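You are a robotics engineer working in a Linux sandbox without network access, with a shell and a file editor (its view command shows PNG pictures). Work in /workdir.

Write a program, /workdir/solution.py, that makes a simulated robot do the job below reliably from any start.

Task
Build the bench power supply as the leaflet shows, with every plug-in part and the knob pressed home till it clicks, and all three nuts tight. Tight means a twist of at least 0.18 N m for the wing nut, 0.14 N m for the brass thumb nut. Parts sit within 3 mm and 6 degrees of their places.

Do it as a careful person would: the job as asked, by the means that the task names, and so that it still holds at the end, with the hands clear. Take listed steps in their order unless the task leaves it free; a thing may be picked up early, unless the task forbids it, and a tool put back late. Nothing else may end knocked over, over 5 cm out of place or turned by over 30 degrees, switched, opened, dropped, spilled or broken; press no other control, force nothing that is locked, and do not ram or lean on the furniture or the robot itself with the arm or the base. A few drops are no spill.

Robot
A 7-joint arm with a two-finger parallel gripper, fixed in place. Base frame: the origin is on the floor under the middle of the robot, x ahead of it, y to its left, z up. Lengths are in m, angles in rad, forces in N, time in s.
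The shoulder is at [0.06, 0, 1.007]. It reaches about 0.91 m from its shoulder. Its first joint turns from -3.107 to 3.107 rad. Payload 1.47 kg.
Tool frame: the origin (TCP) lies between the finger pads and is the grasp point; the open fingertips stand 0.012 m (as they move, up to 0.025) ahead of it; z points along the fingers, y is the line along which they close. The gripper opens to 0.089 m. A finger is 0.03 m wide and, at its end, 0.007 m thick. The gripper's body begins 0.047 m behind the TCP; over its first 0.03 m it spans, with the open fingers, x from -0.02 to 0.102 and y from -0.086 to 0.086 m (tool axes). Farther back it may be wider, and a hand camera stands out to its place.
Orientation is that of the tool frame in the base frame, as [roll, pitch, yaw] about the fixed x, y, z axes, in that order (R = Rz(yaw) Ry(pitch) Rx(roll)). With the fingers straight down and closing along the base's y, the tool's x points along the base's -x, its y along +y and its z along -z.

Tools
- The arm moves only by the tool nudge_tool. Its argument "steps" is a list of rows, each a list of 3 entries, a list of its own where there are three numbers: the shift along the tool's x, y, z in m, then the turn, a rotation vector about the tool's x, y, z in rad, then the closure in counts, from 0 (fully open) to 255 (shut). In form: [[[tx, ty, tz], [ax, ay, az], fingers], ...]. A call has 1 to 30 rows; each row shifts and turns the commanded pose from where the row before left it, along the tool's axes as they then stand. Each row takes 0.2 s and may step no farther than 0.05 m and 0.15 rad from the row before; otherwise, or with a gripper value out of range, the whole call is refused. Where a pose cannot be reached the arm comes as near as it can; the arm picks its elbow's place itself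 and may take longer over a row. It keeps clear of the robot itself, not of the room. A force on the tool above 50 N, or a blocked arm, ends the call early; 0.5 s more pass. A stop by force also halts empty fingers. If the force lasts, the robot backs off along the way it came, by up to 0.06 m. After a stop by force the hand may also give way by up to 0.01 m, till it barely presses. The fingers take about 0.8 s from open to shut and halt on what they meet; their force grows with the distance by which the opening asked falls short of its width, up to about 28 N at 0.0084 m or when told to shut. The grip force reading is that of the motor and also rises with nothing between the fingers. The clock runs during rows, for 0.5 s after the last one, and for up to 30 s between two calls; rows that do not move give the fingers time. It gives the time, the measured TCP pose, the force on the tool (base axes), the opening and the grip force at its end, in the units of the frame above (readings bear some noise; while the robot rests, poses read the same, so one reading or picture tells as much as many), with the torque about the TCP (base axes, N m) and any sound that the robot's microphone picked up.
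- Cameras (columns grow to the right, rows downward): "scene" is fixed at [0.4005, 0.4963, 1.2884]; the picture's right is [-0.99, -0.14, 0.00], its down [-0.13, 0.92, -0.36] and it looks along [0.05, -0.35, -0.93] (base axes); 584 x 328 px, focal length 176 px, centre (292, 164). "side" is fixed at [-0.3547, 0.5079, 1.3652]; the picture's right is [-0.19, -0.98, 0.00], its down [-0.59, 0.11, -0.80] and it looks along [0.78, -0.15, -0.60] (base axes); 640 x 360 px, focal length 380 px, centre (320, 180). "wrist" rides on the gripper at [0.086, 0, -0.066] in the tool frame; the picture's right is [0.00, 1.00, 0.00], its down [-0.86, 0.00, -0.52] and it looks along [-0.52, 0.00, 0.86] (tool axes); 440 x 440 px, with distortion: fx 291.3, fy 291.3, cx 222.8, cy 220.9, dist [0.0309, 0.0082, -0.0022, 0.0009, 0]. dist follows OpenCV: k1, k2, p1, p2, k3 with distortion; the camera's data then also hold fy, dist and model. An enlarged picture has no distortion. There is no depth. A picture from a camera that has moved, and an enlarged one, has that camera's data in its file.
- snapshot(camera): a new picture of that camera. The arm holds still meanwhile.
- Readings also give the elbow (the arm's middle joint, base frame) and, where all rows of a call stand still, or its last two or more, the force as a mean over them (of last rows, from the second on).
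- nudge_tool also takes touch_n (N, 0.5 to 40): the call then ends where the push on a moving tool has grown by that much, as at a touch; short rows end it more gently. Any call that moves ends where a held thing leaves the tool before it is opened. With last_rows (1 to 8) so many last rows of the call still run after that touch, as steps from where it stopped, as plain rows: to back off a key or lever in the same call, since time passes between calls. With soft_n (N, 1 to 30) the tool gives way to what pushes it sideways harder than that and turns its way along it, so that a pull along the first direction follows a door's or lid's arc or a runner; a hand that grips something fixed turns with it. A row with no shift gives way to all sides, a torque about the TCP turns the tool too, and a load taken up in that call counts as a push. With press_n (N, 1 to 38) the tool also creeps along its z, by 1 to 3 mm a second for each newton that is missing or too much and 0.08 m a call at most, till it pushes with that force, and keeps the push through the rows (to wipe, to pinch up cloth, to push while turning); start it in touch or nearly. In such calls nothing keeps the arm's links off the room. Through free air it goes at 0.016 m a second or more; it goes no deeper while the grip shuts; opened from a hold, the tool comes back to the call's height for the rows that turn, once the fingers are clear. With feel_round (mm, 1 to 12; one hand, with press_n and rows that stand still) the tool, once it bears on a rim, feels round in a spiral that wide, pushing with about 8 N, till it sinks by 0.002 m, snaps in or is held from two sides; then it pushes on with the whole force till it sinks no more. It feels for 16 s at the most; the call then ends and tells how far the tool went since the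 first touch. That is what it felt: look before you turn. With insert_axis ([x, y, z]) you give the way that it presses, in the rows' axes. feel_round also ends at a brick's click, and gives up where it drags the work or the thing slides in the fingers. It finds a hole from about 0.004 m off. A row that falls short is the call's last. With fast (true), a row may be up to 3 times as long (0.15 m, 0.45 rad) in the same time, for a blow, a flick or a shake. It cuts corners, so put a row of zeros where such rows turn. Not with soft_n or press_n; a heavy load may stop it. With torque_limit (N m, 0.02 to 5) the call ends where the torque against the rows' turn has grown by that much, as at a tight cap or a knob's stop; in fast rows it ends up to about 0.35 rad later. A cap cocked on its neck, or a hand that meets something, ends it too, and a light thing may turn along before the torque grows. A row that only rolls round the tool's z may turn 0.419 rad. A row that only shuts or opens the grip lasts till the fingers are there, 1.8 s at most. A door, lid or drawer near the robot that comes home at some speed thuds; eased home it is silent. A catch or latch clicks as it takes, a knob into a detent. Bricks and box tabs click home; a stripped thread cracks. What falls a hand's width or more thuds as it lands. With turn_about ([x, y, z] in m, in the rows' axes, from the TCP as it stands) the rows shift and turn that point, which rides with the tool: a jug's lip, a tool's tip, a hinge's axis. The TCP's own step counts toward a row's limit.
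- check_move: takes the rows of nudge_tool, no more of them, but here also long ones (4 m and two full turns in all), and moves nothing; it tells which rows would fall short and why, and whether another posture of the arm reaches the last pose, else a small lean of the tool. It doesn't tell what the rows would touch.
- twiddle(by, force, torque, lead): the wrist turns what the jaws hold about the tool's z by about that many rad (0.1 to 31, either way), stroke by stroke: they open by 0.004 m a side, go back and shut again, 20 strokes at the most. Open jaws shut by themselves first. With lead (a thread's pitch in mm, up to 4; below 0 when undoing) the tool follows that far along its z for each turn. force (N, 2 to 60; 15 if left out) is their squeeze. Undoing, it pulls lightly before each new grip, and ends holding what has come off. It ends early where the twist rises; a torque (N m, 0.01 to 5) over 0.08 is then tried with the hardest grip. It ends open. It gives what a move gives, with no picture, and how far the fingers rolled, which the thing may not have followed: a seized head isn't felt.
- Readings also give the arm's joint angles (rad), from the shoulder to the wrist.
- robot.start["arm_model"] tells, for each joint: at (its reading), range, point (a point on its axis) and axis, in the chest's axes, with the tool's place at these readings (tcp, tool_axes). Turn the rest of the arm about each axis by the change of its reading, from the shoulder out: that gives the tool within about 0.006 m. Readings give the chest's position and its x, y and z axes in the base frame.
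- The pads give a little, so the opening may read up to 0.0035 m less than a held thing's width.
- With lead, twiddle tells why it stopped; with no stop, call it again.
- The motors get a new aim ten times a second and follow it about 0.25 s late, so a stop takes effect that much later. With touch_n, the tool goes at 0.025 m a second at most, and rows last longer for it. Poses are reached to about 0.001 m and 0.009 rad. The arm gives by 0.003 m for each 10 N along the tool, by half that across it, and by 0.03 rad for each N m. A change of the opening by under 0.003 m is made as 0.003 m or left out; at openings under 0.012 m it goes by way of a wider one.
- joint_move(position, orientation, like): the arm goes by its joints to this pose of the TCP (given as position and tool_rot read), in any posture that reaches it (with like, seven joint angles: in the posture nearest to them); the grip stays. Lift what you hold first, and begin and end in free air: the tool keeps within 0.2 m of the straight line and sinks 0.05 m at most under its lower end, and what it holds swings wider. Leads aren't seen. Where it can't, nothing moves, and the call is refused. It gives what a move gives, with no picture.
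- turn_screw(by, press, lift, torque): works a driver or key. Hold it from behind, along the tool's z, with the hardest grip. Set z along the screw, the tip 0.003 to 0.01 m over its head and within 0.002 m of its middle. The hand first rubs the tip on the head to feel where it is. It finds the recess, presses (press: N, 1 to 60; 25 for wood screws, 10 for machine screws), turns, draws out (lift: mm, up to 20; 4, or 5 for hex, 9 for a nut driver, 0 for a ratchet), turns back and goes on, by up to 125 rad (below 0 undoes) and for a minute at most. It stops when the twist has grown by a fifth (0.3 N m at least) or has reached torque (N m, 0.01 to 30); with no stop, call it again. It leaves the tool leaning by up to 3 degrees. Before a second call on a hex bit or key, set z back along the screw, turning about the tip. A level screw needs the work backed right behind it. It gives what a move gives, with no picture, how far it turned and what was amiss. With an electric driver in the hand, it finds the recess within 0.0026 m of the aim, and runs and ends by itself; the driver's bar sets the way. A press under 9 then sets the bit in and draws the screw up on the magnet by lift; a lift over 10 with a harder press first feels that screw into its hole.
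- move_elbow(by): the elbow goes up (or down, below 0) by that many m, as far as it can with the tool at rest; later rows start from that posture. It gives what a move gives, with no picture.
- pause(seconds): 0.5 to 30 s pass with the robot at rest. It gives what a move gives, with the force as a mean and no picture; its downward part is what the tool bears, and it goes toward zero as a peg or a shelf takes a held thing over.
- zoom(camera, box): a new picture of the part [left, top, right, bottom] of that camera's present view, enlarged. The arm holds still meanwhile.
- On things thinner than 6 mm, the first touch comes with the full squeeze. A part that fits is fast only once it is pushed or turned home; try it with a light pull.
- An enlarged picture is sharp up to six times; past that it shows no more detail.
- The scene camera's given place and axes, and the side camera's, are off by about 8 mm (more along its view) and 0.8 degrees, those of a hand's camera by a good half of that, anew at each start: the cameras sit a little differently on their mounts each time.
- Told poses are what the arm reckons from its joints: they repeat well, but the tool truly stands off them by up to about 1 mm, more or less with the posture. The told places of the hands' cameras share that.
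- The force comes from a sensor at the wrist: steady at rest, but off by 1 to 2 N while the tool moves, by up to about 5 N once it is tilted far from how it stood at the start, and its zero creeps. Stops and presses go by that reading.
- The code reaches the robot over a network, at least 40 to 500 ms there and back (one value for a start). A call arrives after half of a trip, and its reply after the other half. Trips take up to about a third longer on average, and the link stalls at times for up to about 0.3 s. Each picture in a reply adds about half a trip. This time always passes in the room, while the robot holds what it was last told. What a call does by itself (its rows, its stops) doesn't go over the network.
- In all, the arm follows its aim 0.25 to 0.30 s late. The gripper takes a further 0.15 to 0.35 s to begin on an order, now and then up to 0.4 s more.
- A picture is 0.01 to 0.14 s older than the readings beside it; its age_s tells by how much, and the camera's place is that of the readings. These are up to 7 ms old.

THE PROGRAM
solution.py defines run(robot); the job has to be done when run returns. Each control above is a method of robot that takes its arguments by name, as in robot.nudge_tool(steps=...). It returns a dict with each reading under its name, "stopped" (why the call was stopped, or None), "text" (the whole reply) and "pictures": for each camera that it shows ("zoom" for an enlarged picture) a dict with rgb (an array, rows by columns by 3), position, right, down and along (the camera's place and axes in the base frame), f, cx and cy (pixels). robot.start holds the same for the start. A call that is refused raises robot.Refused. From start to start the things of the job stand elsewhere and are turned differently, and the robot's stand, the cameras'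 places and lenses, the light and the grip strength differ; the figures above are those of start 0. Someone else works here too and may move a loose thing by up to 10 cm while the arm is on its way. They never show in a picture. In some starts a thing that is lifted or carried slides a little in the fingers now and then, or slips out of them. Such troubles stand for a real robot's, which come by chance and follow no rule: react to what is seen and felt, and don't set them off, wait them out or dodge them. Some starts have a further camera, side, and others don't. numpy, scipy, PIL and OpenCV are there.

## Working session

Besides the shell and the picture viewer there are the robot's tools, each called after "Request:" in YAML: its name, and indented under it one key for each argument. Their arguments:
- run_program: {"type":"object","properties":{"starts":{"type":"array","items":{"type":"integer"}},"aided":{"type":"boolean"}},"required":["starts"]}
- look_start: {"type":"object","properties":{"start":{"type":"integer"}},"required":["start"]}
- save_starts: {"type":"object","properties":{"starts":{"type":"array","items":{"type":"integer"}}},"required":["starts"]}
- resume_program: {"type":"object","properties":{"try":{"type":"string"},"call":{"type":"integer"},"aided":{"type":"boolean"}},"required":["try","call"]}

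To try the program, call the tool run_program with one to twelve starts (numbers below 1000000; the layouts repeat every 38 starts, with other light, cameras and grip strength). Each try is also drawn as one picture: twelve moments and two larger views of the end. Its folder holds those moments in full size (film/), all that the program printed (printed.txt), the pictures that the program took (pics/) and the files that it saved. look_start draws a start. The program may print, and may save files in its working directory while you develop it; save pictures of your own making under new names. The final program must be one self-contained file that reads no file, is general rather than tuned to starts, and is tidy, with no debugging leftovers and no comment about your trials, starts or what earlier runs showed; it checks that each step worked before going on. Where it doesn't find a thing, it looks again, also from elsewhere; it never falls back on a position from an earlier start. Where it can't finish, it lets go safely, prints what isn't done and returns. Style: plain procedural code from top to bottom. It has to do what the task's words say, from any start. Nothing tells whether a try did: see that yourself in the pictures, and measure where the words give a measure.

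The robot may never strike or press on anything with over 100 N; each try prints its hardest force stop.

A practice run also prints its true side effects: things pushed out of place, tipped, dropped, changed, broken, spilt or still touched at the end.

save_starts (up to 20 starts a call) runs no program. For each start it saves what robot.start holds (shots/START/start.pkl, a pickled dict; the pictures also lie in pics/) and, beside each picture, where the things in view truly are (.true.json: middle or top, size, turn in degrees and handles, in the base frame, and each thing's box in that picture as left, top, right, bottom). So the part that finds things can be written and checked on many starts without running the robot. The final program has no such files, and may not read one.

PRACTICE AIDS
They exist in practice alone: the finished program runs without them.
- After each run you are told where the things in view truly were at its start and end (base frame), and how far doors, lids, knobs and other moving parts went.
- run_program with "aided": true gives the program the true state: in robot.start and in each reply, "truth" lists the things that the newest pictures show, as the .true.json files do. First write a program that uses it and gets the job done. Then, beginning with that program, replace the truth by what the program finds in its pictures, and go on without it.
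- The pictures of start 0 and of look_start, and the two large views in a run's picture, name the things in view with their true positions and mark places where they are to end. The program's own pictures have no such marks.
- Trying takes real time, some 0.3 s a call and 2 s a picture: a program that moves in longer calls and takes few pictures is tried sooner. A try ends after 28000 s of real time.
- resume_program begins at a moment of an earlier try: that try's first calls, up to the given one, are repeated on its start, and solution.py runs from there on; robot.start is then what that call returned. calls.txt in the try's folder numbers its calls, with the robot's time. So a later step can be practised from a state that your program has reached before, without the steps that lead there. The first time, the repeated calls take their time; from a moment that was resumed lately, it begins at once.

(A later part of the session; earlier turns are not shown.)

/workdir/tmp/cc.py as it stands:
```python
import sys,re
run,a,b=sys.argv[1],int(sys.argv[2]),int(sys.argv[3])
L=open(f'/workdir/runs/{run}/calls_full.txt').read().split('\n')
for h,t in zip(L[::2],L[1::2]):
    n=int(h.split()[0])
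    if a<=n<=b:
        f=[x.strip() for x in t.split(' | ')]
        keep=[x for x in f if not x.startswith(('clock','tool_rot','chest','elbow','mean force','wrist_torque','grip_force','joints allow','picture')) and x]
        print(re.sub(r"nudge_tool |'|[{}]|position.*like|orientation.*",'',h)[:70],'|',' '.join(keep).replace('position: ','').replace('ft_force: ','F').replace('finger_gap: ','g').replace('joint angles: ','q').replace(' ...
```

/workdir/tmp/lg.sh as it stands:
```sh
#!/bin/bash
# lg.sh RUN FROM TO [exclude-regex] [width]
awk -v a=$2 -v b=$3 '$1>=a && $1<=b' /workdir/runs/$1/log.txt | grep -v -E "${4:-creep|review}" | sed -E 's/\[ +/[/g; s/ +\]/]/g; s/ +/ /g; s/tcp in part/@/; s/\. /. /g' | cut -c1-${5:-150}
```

```bash
cd /workdir/tmp; ./lg.sh 032_start58 49 80 'survey' 150; ./lg.sh 032_start32 49 150 'survey|creep|review|press|ease' 150 | head -30; ./lg.sh 031_start58 315 470 'review|press|ease|local' 140
```

```text
 49 creep 65 [-0.34 -0.21 -0.65] [-0.12 0.01 -0.04] [0.4, 0.2, 0.0] None
 50 creep 0 [0.03 0.29 -0.15] [-0. -0.04 -0.06] [0.3, 0.0, 0.2] None
 50 DOWN -365 296 False [-364.93 296.29 39.85]
 51 creep 0 [-0.17 -1.64 0.25] [-0. -0.04 -0.06] [0.0, -0.3, 0.1] stopped in row 6: the for
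 51 SIDE -365 296 True [-365.13 310.36 40.25]
 56 creep 65 [0.03 0.06 -0.45] [-0.06 0.02 -0.04] [0.2, 0.3, 0.0] None
 57 creep 0 [-0.31 -0. 0.45] [-0. 0.01 -0.04] [0.2, 0.1, -0.3] None
 57 DOWN -365 304 False [-365.3 304. 40.45]
 58 creep 0 [-0.17 -1.78 -0.05] [-0.12 0.02 -0.04] [-0.7, -0.7, 0.1] stopped in row 5: the for
 58 SIDE -365 304 True [-365.16 310.19 39.91]
 62 creep 65 [-0.02 -0.03 -0.23] [-0. 0.02 -0.04] [0.0, 0.0, -0.1] None
 63 creep 0 [-0.36 0.04 0.37] [-0. 0.02 -0.04] [0.2, -0.2, 0.1] None
 63 DOWN -270 296 False [-270.35 296.04 40.37]
 64 creep 0 [-0.06 -0.4 0.07] [-0. 0.02 -0.04] [0.1, -0.2, -0.2] stopped in row 6: the for
 64 SIDE -270 296 True [-270.05 311.6 40.07]
 69 creep 65 [-0.22 -0.04 -1.03] [-0.06 0.02 -0.04] [0.1, 0.0, -0.2] None
 70 creep 0 [0.29 0.46 -0.73] [-0. 0.01 -0.04] [0.0, 0.0, -0.2] None
 70 DOWN -270 304 False [-269.7 304.46 39.27]
 71 creep 0 [-0.2 -0.54 0.07] [-0. 0.01 -0.04] [-0.1, -0.3, -0.1] stopped in row 6: the for
 71 SIDE -270 304 True [-270.19 311.46 40.07]
 75 creep 0 [0.14 0.85 -0.5] [0. 0. 0.] [0.1, 0.1, 0.0] None
 58 search rectifier NONE
 58 search rectifier c0.07 e0.27 LEAN [-40.2 -88.33 9.66] up [-0.07 -0.34 0.94]
 88 search rectifier NONE
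 88 search rectifier c0.48 e0.34 LEAN [-271.45 262.12 19.51] up [-0.02 0.55 0.83]
 128 search rectifier NONE
 128 search rectifier c0.78 e0.81 LEAN [-276.95 254.7 14.07] up [1. -0.01 0.01]
 128 move spacer mount 0.01 0 0 w 14 drop 0.0 [21. 21.] @ [0. -0. 29.92] to [-74.96 100.28 11.98]
 132 close spacer c0.77 e0.89 [278.67 -38.32 17.57] up [-0. 0. 1.] [0.66 -0.47 0.02] [0. 0. -17.97]
 132 move spacer mount 0.01 0 0 w 14 drop 0.0 [21. 21.] @ [0. 0. 29.92] to [-74.96 100.28 11.98]
 137 grip 14 13.6 28.1 [0.6, 0.4, 0.4] short 0.26 False
 138 ref spacer c0.00 e0.84 [279.45 -38.79 17.61] up [-0. 0. 1.] [-0.19 0.26 -0.21] [0. 0. 0.]
 142 held spacer c0.00 e0.98 [-74.72 100.27 88.33] up [0. -0. 1.] [-0.08 -0.02 -0.08] [-0.01 -0. 0.]
 143 local [0.4 -0.24 -0.05] [-0. -0. -0.03] 618 641
 147 in 0 -0.22 drop 0.0 [-0.1 -0.07]
 318 close capacitor c0.70 e0.88 [-288.24 -15.63 21.08] up [-0. -0. 1.] [0.37 0.19 -0.14] [0.44 0.02 -109.35]
 318 move capacitor mount 0.01 0 0 w 25 drop 0.0 [32. 32.] @ [-0. -0. 40.25] to [19.47 216.23 12.]
 320 creep 30.975000000000016 [0.2 0.13 -0.07] [-0.2 0.13 -0.09] [-0.1, 0.0, -0.1] None
 321 creep 3 [-0.23 0.27 -0.09] [-0.2 0.13 -0.09] [-0.1, 0.3, -0.1] None
 322 creep 0 [-0.23 -0.01 -0.19] [-0.2 0.01 -0.09] [-0.4, 0.3, -0.4] None
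 323 grip 25 24.8 27.5 [-0.3, 0.3, -0.1] short -0.19 False
 324 ref capacitor c0.00 e0.87 [-287.84 -15.39 20.85] up [-0. 0. 1.] [0.03 0.02 0.03] [-0.08 0. -0.]
 325 creep 0 [0.06 0.13 0.01] [-0.2 0.13 -0.09] [-0.2, 0.0, -0.5] None
 327 SETBACK capacitor the capacitor slipped out of the fingers 
 327 CHECKPOINT setback clock 501 cpu 64 real 880 mem 273
 329 creep 0 [0.07 -0.21 0.9] [0.11 -0. -0.] [0.0, 0.0, -0.6] None
 335 REFUSED [2.07 0.04 -0. 1.86 -0.66 1.32 1.41] [1.396, -0.187, -0.012, 2.032, 0.077, 1.005, 0.586]
 342 search capacitor c0.35 e0.76 [-287.4 -16.39 21.15] up [-0. 0. 1.]
 342 search capacitor c0.36 e0.76 [-287.4 -16.38 21.15] up [0. 0. 1.]
 342 move capacitor mount 0.01 0 0 w 25 drop 0.0 [32. 32.] @ [0. 0. 40.25] to [19.47 216.23 12.]
 346 close capacitor c0.64 e0.90 [-287.63 -15.92 21.3] up [0. 0. 1.] [-0.23 0.46 0.15] [-0. 0. -18.58]
 346 move capacitor mount 0.01 0 0 w 25 drop 0.0 [32. 32.] @ [0. -0. 40.25] to [19.47 216.23 12.]
 348 creep 30.975000000000016 [-0.12 -0.15 0.43] [0.11 -0.01 0.2] [-0.3, -0.1, -0.2] None
 349 creep 3 [-0.2 0.06 0.11] [0.11 -0.01 0.2] [0.1, 0.1, -0.4] None
 350 creep 0 [-0.13 0.13 -0.29] [0.11 -0.01 0.2] [0.0, 0.4, -0.3] None
 351 grip 25 24.8 28.2 [-0.1, -0.1, -0.4] short -0.29 False
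 352 ref capacitor c0.00 e0.90 [-287.45 -16.14 20.8] up [0. 0. 1.] [-0.12 -0.12 -0.12] [-0.03 0. -0.]
 353 creep 0 [0.16 -0.15 0.11] [0.11 -0.01 0.2] [-0.1, 0.0, -0.8] None
 358 held capacitor c0.00 e0.97 [20.05 216.28 57.33] up [-0. -0. 1.] [0.02 0.29 0.03] [-0.05 0. -0.]
 361 creep 16.2 [0.23 -0.03 0.06] [0.01 0.03 0.03] [0.2, 0.2, -0.7] None
 362 creep 14.2 [0.3 -0.1 -0.54] [0.01 0.03 0.03] [-0.1, 0.1, -0.6] None
 363 creep -2.5 [0.09 0.25 12.06] [0.01 0.03 0.03] [-0.3, -0.4, -0.4] stopped in row 4: the for
 364 creep -2.5 [0.16 0.04 11.86] [0.01 0.03 0.03] [0.0, -0.4, -0.3] stopped in row 3: the for
 366 in 0 1.06 drop 0.0 [0.08 -0.32]
 370 CHECKPOINT capacitor clock 556 cpu 69 real 964 mem 273
 370 move capacitor turn 0.32 43h 45l w 25 drop 0.0 [32. 32.] @ [-6.31 15.09 33.61] to [-222. -16. 0.]
 376 close capacitor c0.89 e0.91 [212.78 42.66 12.51] up [-0. 1. -0.] [0.24 -0.1 -0.3] [-1.2 -22.69 0.99]
 376 move capacitor turn 0.35 45h 45l w 25 drop 0.0 [32. 32.] @ [-0. 16.62 38.12] to [-222. -16. 0.]
 378 creep 26.98868140770594 [-0.38 -0.07 0.73] [-0.08 0.04 -0.04] [-0.4, 0.2, -0.1] None
 379 creep 3 [-0.1 -0.22 -0.29] [-0.08 0.04 -0.04] [-0.1, 0.2, -0.6] None
 380 creep 0 [0.54 -0.29 -0.69] [-0.2 -0.04 -0.12] [0.0, 0.1, -0.1] None
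 381 grip 25 24.8 27.5 [0.0, -0.2, 0.0] short -0.69 False
 382 ref capacitor c0.00 e0.92 [213.51 42.81 12.44] up [0. 1. -0.] [0.17 -0.1 0.16] [0.02 -0. -0.02]
 383 creep 0 [-0.31 -0.15 0.44] [-0.2 -0.04 -0.12] [-0.1, -0.1, -0.6] None
 386 SETBACK capacitor the move was stopped: the force on the tool passed its limit at 50 N (the readings are from after the stop); the comm
 386 CHECKPOINT setback clock 579 cpu 71 real 993 mem 273
 387 creep 0 [0.36 0.64 0.97] [0.3 0.12 0.04] [0.1, 0.0, -0.8] None
 390 creep 5 [-0.26 0.56 0.47] [0.02 0.13 0.12] [-0.2, 0.0, -0.5] None
 391 creep -3 [-0.26 0.42 0.27] [0.02 0.13 0.12] [-0.1, 0.0, -0.5] None
 391 down -2.73 False
 394 creep 0 [0.21 0.07 0.9] [0. 0. 0.] [0.1, -0.1, -0.5] None
 394 move capacitor turn 0.10 45h 44l w 25 drop 0.0 [32. 32.] @ [-0.04 16.62 38.12] to [-348. 104. 0.]
 400 close capacitor c0.91 e0.83 [-220.96 -15.62 12.51] up [-0. 1. -0.] [1.37 -0.05 0.06] [0. -0. 0.14]
 400 move capacitor turn 0.10 45h 44l w 25 drop 0.0 [32. 32.] @ [-0.04 16.62 38.12] to [-348. 104. 0.]
 402 creep 26.99180724130998 [-0.44 0.01 0.29] [0.09 -0.03 -0.27] [-0.2, 0.1, -0.4] None
 403 creep 3 [0.12 -0.13 0.48] [0.09 -0.03 -0.32] [-0.1, -0.1, 0.1] None
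 404 creep 0 [-0.16 0.16 0.08] [0.09 -0.03 -0.27] [0.0, -0.3, -0.2] None
 405 grip 25 24.8 28.1 [-0.2, -0.3, 0.1] short 0.08 False
 406 ref capacitor c0.00 e0.89 [-220.79 -15.52 12.61] up [-0. 1. -0.] [0.26 -0.15 0.25] [0.01 0. -0.01]
 407 creep 0 [-0.3 0.16 -0.32] [0.1 0.06 -0.23] [-0.2, 0.2, -0.8] None
 412 held capacitor c0.00 e0.96 [-348.15 104.09 39.01] up [0. -0. 1.] [0.17 0.14 0.16] [-0.03 0. 0.03]
 413 creep 5 [0. -0.36 -0.32] [-0.05 -0.03 0.16] [0.2, 0.0, -0.4] None
 414 creep -3 [-0.21 -0.29 2.98] [0.01 0.03 0.08] [-0.2, -0.4, 0.4] stopped in row 6: the for
 414 down -0.02 True
 416 move capacitor mount 0.01 0 0 w 25 drop 0.0 [32. 32.] @ [0. 0. 40.25] to [63.47 216.29 12.]
 422 close capacitor c0.74 e0.91 [-347.84 103.51 21.12] up [-0. -0. 1.] [0.36 -0.18 -0.03] [0. -0.01 8.12]
 422 move capacitor mount 0.01 0 0 w 25 drop 0.0 [32. 32.] @ [0. 0. 40.25] to [63.47 216.29 12.]
 424 creep 30.975000000000815 [0.35 -0.14 0.34] [0.06 0.25 -0.12] [-0.3, -0.1, 0.0] None
 425 creep 3 [-0. -0.07 -0.38] [-0.03 0.18 -0.12] [-0.5, -0.1, -0.2] None
 426 creep 0 [0.14 0.36 0.42] [0.06 0.25 -0.12] [-0.3, 0.1, -0.5] None
 427 grip 25 24.8 27.6 [-0.2, 0.2, 0.1] short 0.42 False
 428 ref capacitor c0.00 e0.94 [-348. 103.8 21.18] up [-0. -0. 1.] [-0.06 0.16 -0.06] [-0.01 0. -0.]
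 429 creep 0 [-0.5 0. 0.62] [0.06 0.25 -0.12] [-0.3, -0.1, -0.5] None
 431 SETBACK capacitor the capacitor slipped out of the fingers 
 431 CHECKPOINT setback clock 648 cpu 76 real 1075 mem 273
 433 creep 0 [0.07 -0.07 0.5] [0. 0. 0.] [-0.4, -0.1, -0.5] None
 443 search capacitor c0.35 e0.78 [-347.45 104.01 20.76] up [0. 0. 1.]
 443 search capacitor c0.36 e0.78 [-347.45 104.01 20.75] up [0. 0. 1.]
 443 move capacitor mount 0.01 0 0 w 25 drop 0.0 [32. 32.] @ [0. -0. 40.25] to [63.47 216.29 12.]
 447 close capacitor c0.57 e0.87 [-347.37 104.34 21.08] up [-0. 0. 1.] [0.09 0.33 -0.07] [-0. 0.01 -12.66]
 447 move capacitor mount 0.01 0 0 w 25 drop 0.0 [32. 32.] @ [0. -0. 40.25] to [63.47 216.29 12.]
 449 creep 30.97500000000005 [0.03 0.17 0.14] [0.15 0.09 -0.03] [-0.2, -0.1, -0.2] None
 450 creep 3 [0.03 0.45 -0.18] [0.11 0.05 -0.03] [-0.4, -0.1, -0.2] None
 451 creep 0 [-0.19 0.24 0.12] [0.15 0.09 -0.03] [-0.1, -0.2, -0.3] None
 452 grip 25 24.400000000000002 27.6 [-0.4, -0.2, -0.3] short 0.12 False
 453 ref capacitor c0.00 e0.89 [-347.06 104.55 20.94] up [0. 0. 1.] [0.05 0.21 0.05] [-0.05 0. 0.]
 454 creep 0 [-0.04 -0.04 -0.18] [0.12 0.13 -0.09] [-0.4, 0.0, -0.2] None
 456 SETBACK capacitor the capacitor slipped out of the fingers 
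 456 CHECKPOINT setback clock 679 cpu 82 real 1118 mem 273
 458 creep 0 [0.36 0.07 0.3] [0.05 0.03 -0.] [-0.4, -0.3, -0.1] None
 468 search capacitor c0.49 e0.77 [-347.63 104.38 21.21] up [0. -0. 1.]
 468 search capacitor c0.49 e0.78 [-347.63 104.39 21.21] up [0. -0. 1.]
 468 move capacitor mount 0.01 0 0 w 25 drop 0.0 [32. 32.] @ [-0. 0. 40.25] to [63.47 216.29 12.]
```

```bash
cd /workdir/tmp; python cc.py 031_start58 383 390 330; grep -A1 -E "^(384|385|386) " ../runs/031_start58/calls_full.txt | cut -c1-900
```

```text
383 steps: 5, touch_n: 20.0  | [0.4218 0.1652 0.7942] F[-0.1 -0.1 -0.6] g0.0248 q[2.339 -0.579 -2.103 2.957 0.026 -0.789 -0.73]
384 check_move steps: 12  | would fall short: row 8 9 10 11 12 (row 8: joint 1 at its end (1 is at the shoulder); short by 0.027 m and 0.122 rad; another posture of the arm reaches the last pose)
385 steps: 3  | [0.4223 0.1647 0.8495] F[-0.3 0.2 -0.5] g0.0248 q[1.724 -0.318 -1.532 3.004 -0.202 -0.529 -0.4]
386 joint_move : [1.2849955751967745, 0.6888532562272455, -0.001103842 | [0.2865 0.4166 0.8385] F[2.1 -2.7 -0.8] g0.0248 q[1.302 0.536 -0.354 1.705 0.298 1.391 0.171] stops so far: 1 the hardest at 50 N stopped: the force on the tool passed its limit at 50 N (the readings are from after the stop); the commanded pose is now the measured one
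387 steps: 8, touch_n: 12.0  | [0.2872 0.4168 0.8713] F[0.1 0.0 -0.8] g0.0248 q[1.299 0.485 -0.358 1.677 0.278 1.457 0.19] stops so far: 1 the hardest at 50 N
388 check_move steps: 12  | every row is in reach
389 steps: 24  | [0.0722 0.4314 0.8122] F[0.0 -0.1 -0.3] g0.0248 q[2.232 0.131 -0.461 2.531 -1.421 0.649 2.405] stops so far: 1 the hardest at 50 N
390 steps: 7, touch_n: 4.0  | [0.0724 0.432 0.788] F[-0.2 0.0 -0.5] g0.0248 q[2.217 0.222 -0.45 2.508 -1.478 0.611 2.498] stops so far: 1 the hardest at 50 N
384 check_move {'steps': 12} 
    would fall short: row 8, 9, 10, 11, 12 (row 8: joint 1 at its end (1 is at the shoulder); short by 0.027 m and 0.122 rad; another posture of the arm reaches the last pose)
385 nudge_tool {'steps': 3} 
    clock: 575.7 | position: [0.4223, 0.1647, 0.8495] | tool_rot: [-3.138, -0.782, 0.691] | ft_force: [-0.3, 0.2, -0.5] | wrist_torque: [-0.01, -0.03, -0.02] | finger_gap: 0.0248 | grip_force: 28.1 | joint angles: [1.724, -0.318, -1.532, 3.004, -0.202, -0.529, -0.4] | elbow: [0.1261, -0.081, 1.286] | joints allow a turn about the tool's z of: [5.236, -3.142] | chest position: [0.0001, -0.0, 1.007] | chest axes: [[1.0, 0.0, 0.0], [0.0, 1.0, 0.0], [0.0, 0.0, 1.0]]
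386 joint_move {'position': [0.09851556244442147, 0.45273889711458387, 0.8625032350238654], 'like': [1.2849955751967745, 0.6888532562272455, -0.0011038425781533035, 1.6031109375415307, 0.3831461651594887, 1.555403095925714, 0.4072793452437642], 'orientation': [3.141367924628886, 0.7854119486091551, 0.7283171413708225]} 
    clock: 578.7 | position: [0.2865, 0.4166, 0.8385] | tool_rot: [3.126, 0.455, 0.655] | ft_force: [2.1, -2.7, -0.8] | wrist_torque: [-0.08, -0.07, 0.05] | finger_gap: 0.0248 | grip_force: 27.9 | joint angles: [1.302, 0.536, -0.354, 1.705, 0.298, 1.391, 0.171] | elbow: [0.1289, 0.1798, 1.234] | chest position: [0.0001, -0.0, 1.007] | chest axes: [[1.0, 0.0001, 0.0], [-0.0001, 1.0, 0.0], [0.0, 0.0, 1.0]] | stops so far: 1, the hardest at 50 N | stopped: the force on the tool passed its limit at 50 N (the readings are from after the stop); the commanded pose is now the measured one
```

```bash
cd /workdir && ls && ls src && wc -l src/*.py && cat build.sh
```

```text
build.sh
pics
runs
shots
solution.py
src
start0
tmp
a_geom.py
b_models.py
c_edges.py
d_find.py
e_arm.py
f_look.py
g_plan.py
h_hand.py
i_mount.py
j_job.py
y_debug.py
z_arm.py
z_dev.py
z_exp.py
z_main.py
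z_survey.py
   161 src/a_geom.py
   306 src/b_models.py
   161 src/c_edges.py
   345 src/d_find.py
   219 src/e_arm.py
   249 src/f_look.py
   255 src/g_plan.py
   247 src/h_hand.py
   229 src/i_mount.py
   125 src/j_job.py
    69 src/y_debug.py
    21 src/z_arm.py
    51 src/z_dev.py
    27 src/z_exp.py
    18 src/z_main.py
    10 src/z_survey.py
  2493 total
#!/bin/bash
# build.sh MAIN [CHECKPOINT.pkl] : concatenates the sources, with src/MAIN.py as the last piece
cd /workdir; cat src/[a-x]_*.py src/y_debug.py > solution.py
if [ -n "$2" ]; then python -c "
import zlib,base64,sys,re
print('STATE =',repr(base64.b64encode(zlib.compress(open('$2','rb').read())).decode())); print('CALLS[0] =',int('$2'[-8:-4]))" >> solution.py; fi
cat src/$1.py >> solution.py
```

```bash
cd /workdir && cat src/e_arm.py && grep -n "FURNITURE" -A14 src/b_models.py | head -60
```

```text
# ---------------------------------------------------------------- the arm

class Setback(Exception):
    """A step did not work; the message says what was seen or felt."""


class NoWay(Setback):
    """The arm cannot get to a pose."""


def arm_model(start):
    model, chest = start['arm_model'], np.array(start['chest position'])
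    return dict(at=np.array(model['at']), range=np.array(model['range']),
                points=(np.array(model['point']) + chest) * 1000, axes=unit(model['axis']),
                tool=told_pose(start))


def told_pose(reply):
    return frame(np.array(reply['position']) * 1000,
                 Rotation.from_euler('xyz', reply['tool_rot']).as_matrix())


def tool_pose(job):
    return inverse(job['bench']) @ job['tool']


def shoulder(job):
    return apply(inverse(job['bench']), job['arm']['points'][0])


def forward(job, angles):
    """The tool's pose and each joint's point and axis, in the bench frame."""
    arm, pose = job['arm'], inverse(job['bench'])
    turns = Rotation.from_rotvec(arm['axes'] * (angles - arm['at'])[:, None]).as_matrix()
    points, axes = np.zeros((7, 3)), np.zeros((7, 3))
    for i, (point, rotation) in enumerate(zip(arm['points'], turns)):
        points[i], axes[i] = apply(pose, point), pose[:3, :3] @ arm['axes'][i]
        pose = pose @ frame(point - rotation @ point, rotation)
    return pose @ arm['tool'], points, axes


def posture(job, pose, spare=0.15, fold=3.14):
    """Joint angles for the pose with the elbow up and clear of the room, or None. The elbow folds
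    no further than this, and keeps some angle to spare when stretched, as does the last joint."""
    x, y = apply(job['bench'], pose[:3, 3] - 250 * pose[:3, 2])[:2] - job['arm']['points'][0, :2]
    angles = np.array([np.arctan2(y, x), 0.0, 0.0, 1.7, 0.0, 1.2, 0.0])
    low, high = job['arm']['range'].T + [[0.08], [-0.08]]
    low[[3, 4, 6]], high[[3, 4, 6]] = (0.35 + spare, -2.2, -9), (fold, 2.2, 9)
    now = forward(job, angles)[0]
    relative = now[:3, :3].T @ swing(pose[:3, 2], now[:3, 2]) @ pose[:3, :3]
    angles[6] = np.arctan2(relative[1, 0], relative[0, 0])
    for _ in range(30):
        now, points, axes = forward(job, angles)
        error = np.r_[(pose - now)[:3, 3] / 300, rotation_vector(pose[:3, :3] @ now[:3, :3].T)]
        if np.linalg.norm(error) < 1e-3:
            angles[6] = (angles[6] + np.pi) % (2 * np.pi) - np.pi
            links = np.vstack([np.linspace(points[3], points[5], 6), points[6]])
            clear = (links[:, 2] - 60 > height_at(job['skyline'], links)).all()
            return angles if clear and abs(angles[6]) < 2.93 - spare else None
        slopes = np.vstack([np.cross(axes, now[:3, 3] - points).T / 300, axes.T]) * [1, 1, 0.3, 1, 1, 1, 1]
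        step = slopes.T @ np.linalg.solve(slopes @ slopes.T + 3e-4 * np.eye(6), error)
        step[2] *= 0.3
        angles = np.clip(angles + step * min(1.0, 0.5 / np.abs(step).max()), low, high)
    return None


def counts(gap):
    return int(np.clip(round(255 * (1 - gap / OPEN)), 0, 255))


def rows_through(job, poses, stride, sweep=0.14):
    rows, last = [], job['aim']
    for pose in poses:
        shift, spin = (pose - last)[:3, 3], rotation_vector(last[:3, :3].T @ pose[:3, :3])
        count = int(max(np.linalg.norm(shift) / stride, np.linalg.norm(spin) / sweep)) + 1
        for k in range(count):
            axes = last[:3, :3] @ Rotation.from_rotvec(spin * k / count).as_matrix()
            rows.append([(axes.T @ shift / count / 1000).tolist(), (spin / count).tolist(),
                         counts(job['gap'])])
        last = pose
    return rows


def listen(job, reply):
    """Takes in the readings, counts the clicks, and notices if the held part has left the fingers."""
    part = job['held']
    job.update(reply=reply, tool=shifted(told_pose(reply), job['offset']))
    job['clicks'] += any(line.startswith('heard') and ('snap' in line or 'click' in line)
                         for line in reply['text'].splitlines())
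    if part and ('left the tool' in (reply['stopped'] or '')
                 or reply['finger_gap'] * 1000 < job['move']['width'] / 2):
        lose(part, apply(tool_pose(job) @ job['in_hand'], part['shape']['middle']))
        job.update(held=None, aim=tool_pose(job))
        raise Setback(f'the {part["name"]} slipped out of the fingers')


def nudge(job, rows, **options):
    """Runs the rows and keeps track of the commanded pose; gives the reason for a stop, or None."""
    for first in range(0, len(rows), 30):
        start = job['aim']
        listen(job, job['robot'].nudge_tool(steps=rows[first:first + 30], **options))
        for shift, spin, _ in rows[first:first + 30]:
            job['aim'] = job['aim'] @ twist(np.r_[np.multiply(shift, 1000), spin])
        if job['reply']['stopped'] or 'press_n' in options:
            way = UP if 'press_n' in options else unit((inverse(start) @ job['aim'])[:3, 3])
            way = job['aim'][:3, :3] @ options.get('insert_axis', way)
            job['aim'] = shifted(job['aim'], way * ((tool_pose(job) - job['aim'])[:3, 3] @ way))
            mend_aim(job, 0.0 if 'now the measured' in (job['reply']['stopped'] or '') else 2.0)
            return job['reply']['stopped']
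    return None


def mend_aim(job, play=0.65):
    """The motors follow the aim in steps of 1 mm along the base's axes and of half a degree. Where
    the tool is further from the aim than that explains, the aim is brought nearer to it."""
    axes, error = job['bench'][:3, :3], inverse(job['aim']) @ tool_pose(job)
    shift, spin = axes @ (tool_pose(job) - job['aim'])[:3, 3], rotation_vector(error)
    shift = np.where(np.abs(shift) > play, shift - 0.4 * play * np.sign(shift), 0)
    spin *= max(0, 1 - 0.005 / np.linalg.norm(spin)) if np.linalg.norm(spin) > 0.0075 else 0
    job['aim'] = shifted(job['aim'], shift @ axes) @ twist(np.r_[0, 0, 0, spin])


def still(job, count=1):
    return [[[0, 0, 0], [0, 0, 0], counts(job['gap'])]] * count


def travel(job, *poses, stride=40.0):
    """Straight moves through free air, which have to arrive."""
    stopped = nudge(job, rows_through(job, poses, stride) + still(job))
    if stopped:
        raise Setback(f'the move was stopped: {stopped}')
    mend_aim(job, 1.2)
    if np.linalg.norm((tool_pose(job) - poses[-1])[:3, 3]) > 12:
        raise Setback('the arm fell short of its aim')


def set_gap(job, gap):
    """Opens or shuts the fingers; gives the opening that they come to."""
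    job['gap'] = gap
    nudge(job, still(job, 2))
    return job['reply']['finger_gap'] * 1000


def swing_to(job, pose, angles):
    """A move by the joints, high over the bench; gives whether the arm found a way."""
    told = shifted(job['bench'] @ pose, -job['offset'])
    try:
        reply = job['robot'].joint_move(
            position=(told[:3, 3] / 1000).tolist(), like=angles.tolist(),
            orientation=Rotation.from_matrix(told[:3, :3]).as_euler('xyz').tolist())
    except job['robot'].Refused:
        debug('REFUSED', angles, job['reply']['joint angles'])
        return False
    listen(job, reply)
    job['aim'] = tool_pose(job) if reply['stopped'] else pose
    if reply['stopped']:
        raise Setback(f'the move was stopped: {reply["stopped"]}')
    return True


def hand_points(job):
    gap = job['reply']['finger_gap'] * 1000
    points = [finger_points(gap, gap), BODY_POINTS]
    if job['held']:
        points.append(apply(job['in_hand'], job['held']['shape']['edges'][::4, :3]))
    return np.vstack(points)


def ways_to(job, goal, angles):
    """Tool poses from here to the goal: as the joints swing, in a straight line, and densely on that line."""
    start, now = job['aim'], np.array(job['reply']['joint angles'])
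    count = int(max(np.linalg.norm((goal - start)[:2, 3]) / 36, np.abs(angles - now).sum() / 0.3,
                    np.abs(angles - now).max() / 0.13)) + 2
    arc = np.array([forward(job, between)[0] for between in np.linspace(now, angles, count)])
    line = arc.copy()
    line[:, :3, 3] = np.linspace(start[:3, 3], goal[:3, 3], count)
    line[0], line[-1] = start, goal
    return arc, line, np.array([shifted(a, (b - a)[:3, 3] * share)
                                for a, b in zip(line, line[1:]) for share in (0, 0.33, 0.67, 1)])


def glide(job, goal, angles, maps):
    """Goes to the pose on a straight, low line, if the arm can; gives whether it did."""
    _, line, dense = ways_to(job, goal, angles)
    room = headroom(maps[9.0], dense, hand_points(job))
    if room.min() < 10:
        line[:, 2, 3] = (dense[:, 2, 3] + 14 - room).max()
    line[1:-1, 2, 3] = np.maximum(line[1:-1, 2, 3], line[[0, -1], 2, 3].min())
    rows = rows_through(job, line[::-1][::len(line) // 14 + 1][::-1], 1000.0, 3.0)
    if 'would fall short' in job['robot'].check_move(steps=rows):
        return False
    for leg in ([line[0]], line[1:], [goal]):
        if len(leg) > 1 or abs((leg[0] - job['aim'])[2, 3]) > 1:
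            travel(job, *leg)
    return True


def go(job, goal, maps):
    """Up, across and down to a pose. A load is carried low if it can be. Where the arm finds no
    way by its joints, it swings part of the way and does the rest in a line."""
    angles, now = posture(job, goal, 0.0), np.array(job['reply']['joint angles'])
    if angles is None:
        raise NoWay('the pose is out of reach')
    if (job['held'] or np.abs(angles - now).max() < 0.25) and glide(job, goal, angles, maps):
        return
    arc, _, dense = ways_to(job, goal, angles)
    lift = max(0.0, 45 - headroom(maps[9.0], np.concatenate([arc, dense]), hand_points(job)).min())
    if lift > 0:
        travel(job, raised(job['aim'], lift))
    if swing_to(job, raised(goal, lift), angles):
        return travel(job, goal) if lift > 0 else None
    for share in (0.8, 0.5):
        part_way = now + (angles - now) * share
        if swing_to(job, raised(forward(job, part_way)[0], lift), part_way):
            break
    if not glide(job, goal, angles, maps):
        raise NoWay('the arm finds no way to the pose')
154:FURNITURE = [
155-    prism([(-214, 277, -11), (214, 277, -11), (214, 430, -11), (-214, 430, -11)],
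156-          [(-214, 423, 255), (214, 423, 255), (214, 430, 255), (-214, 430, 255)], 'any'),
157-    box(296, 230, (-11, 80), 'any', at=(378, 392)),
158-    box(210, 210, (-11, 82), 'any', at=(-333, 404)), box(100, 20, (60, 82), 'any', at=(-368, 299)),
159-    box(190, 215, (-11, 28), 'any', at=(600, 100)), box(300, 300, (-11, 36), 'any', at=(572, -237)),
160-    box(240, 260, (-11, 150), 'any', at=(600, -240)), box(1400, 40, (-11, 900), 'any', at=(100, 530)),
161-]
162-
163-
164-def make_shape(solids, spacing, samples=450, sole=()):
165-    """Solids with samples of their edges and of their coloured faces. The sole holds further
166-    points on which a long shape may rest."""
167-    corners = np.vstack([np.vstack([s['low'], s['high']]) for s in solids])
168-    middle = (corners.min(0) + corners.max(0)) / 2
```

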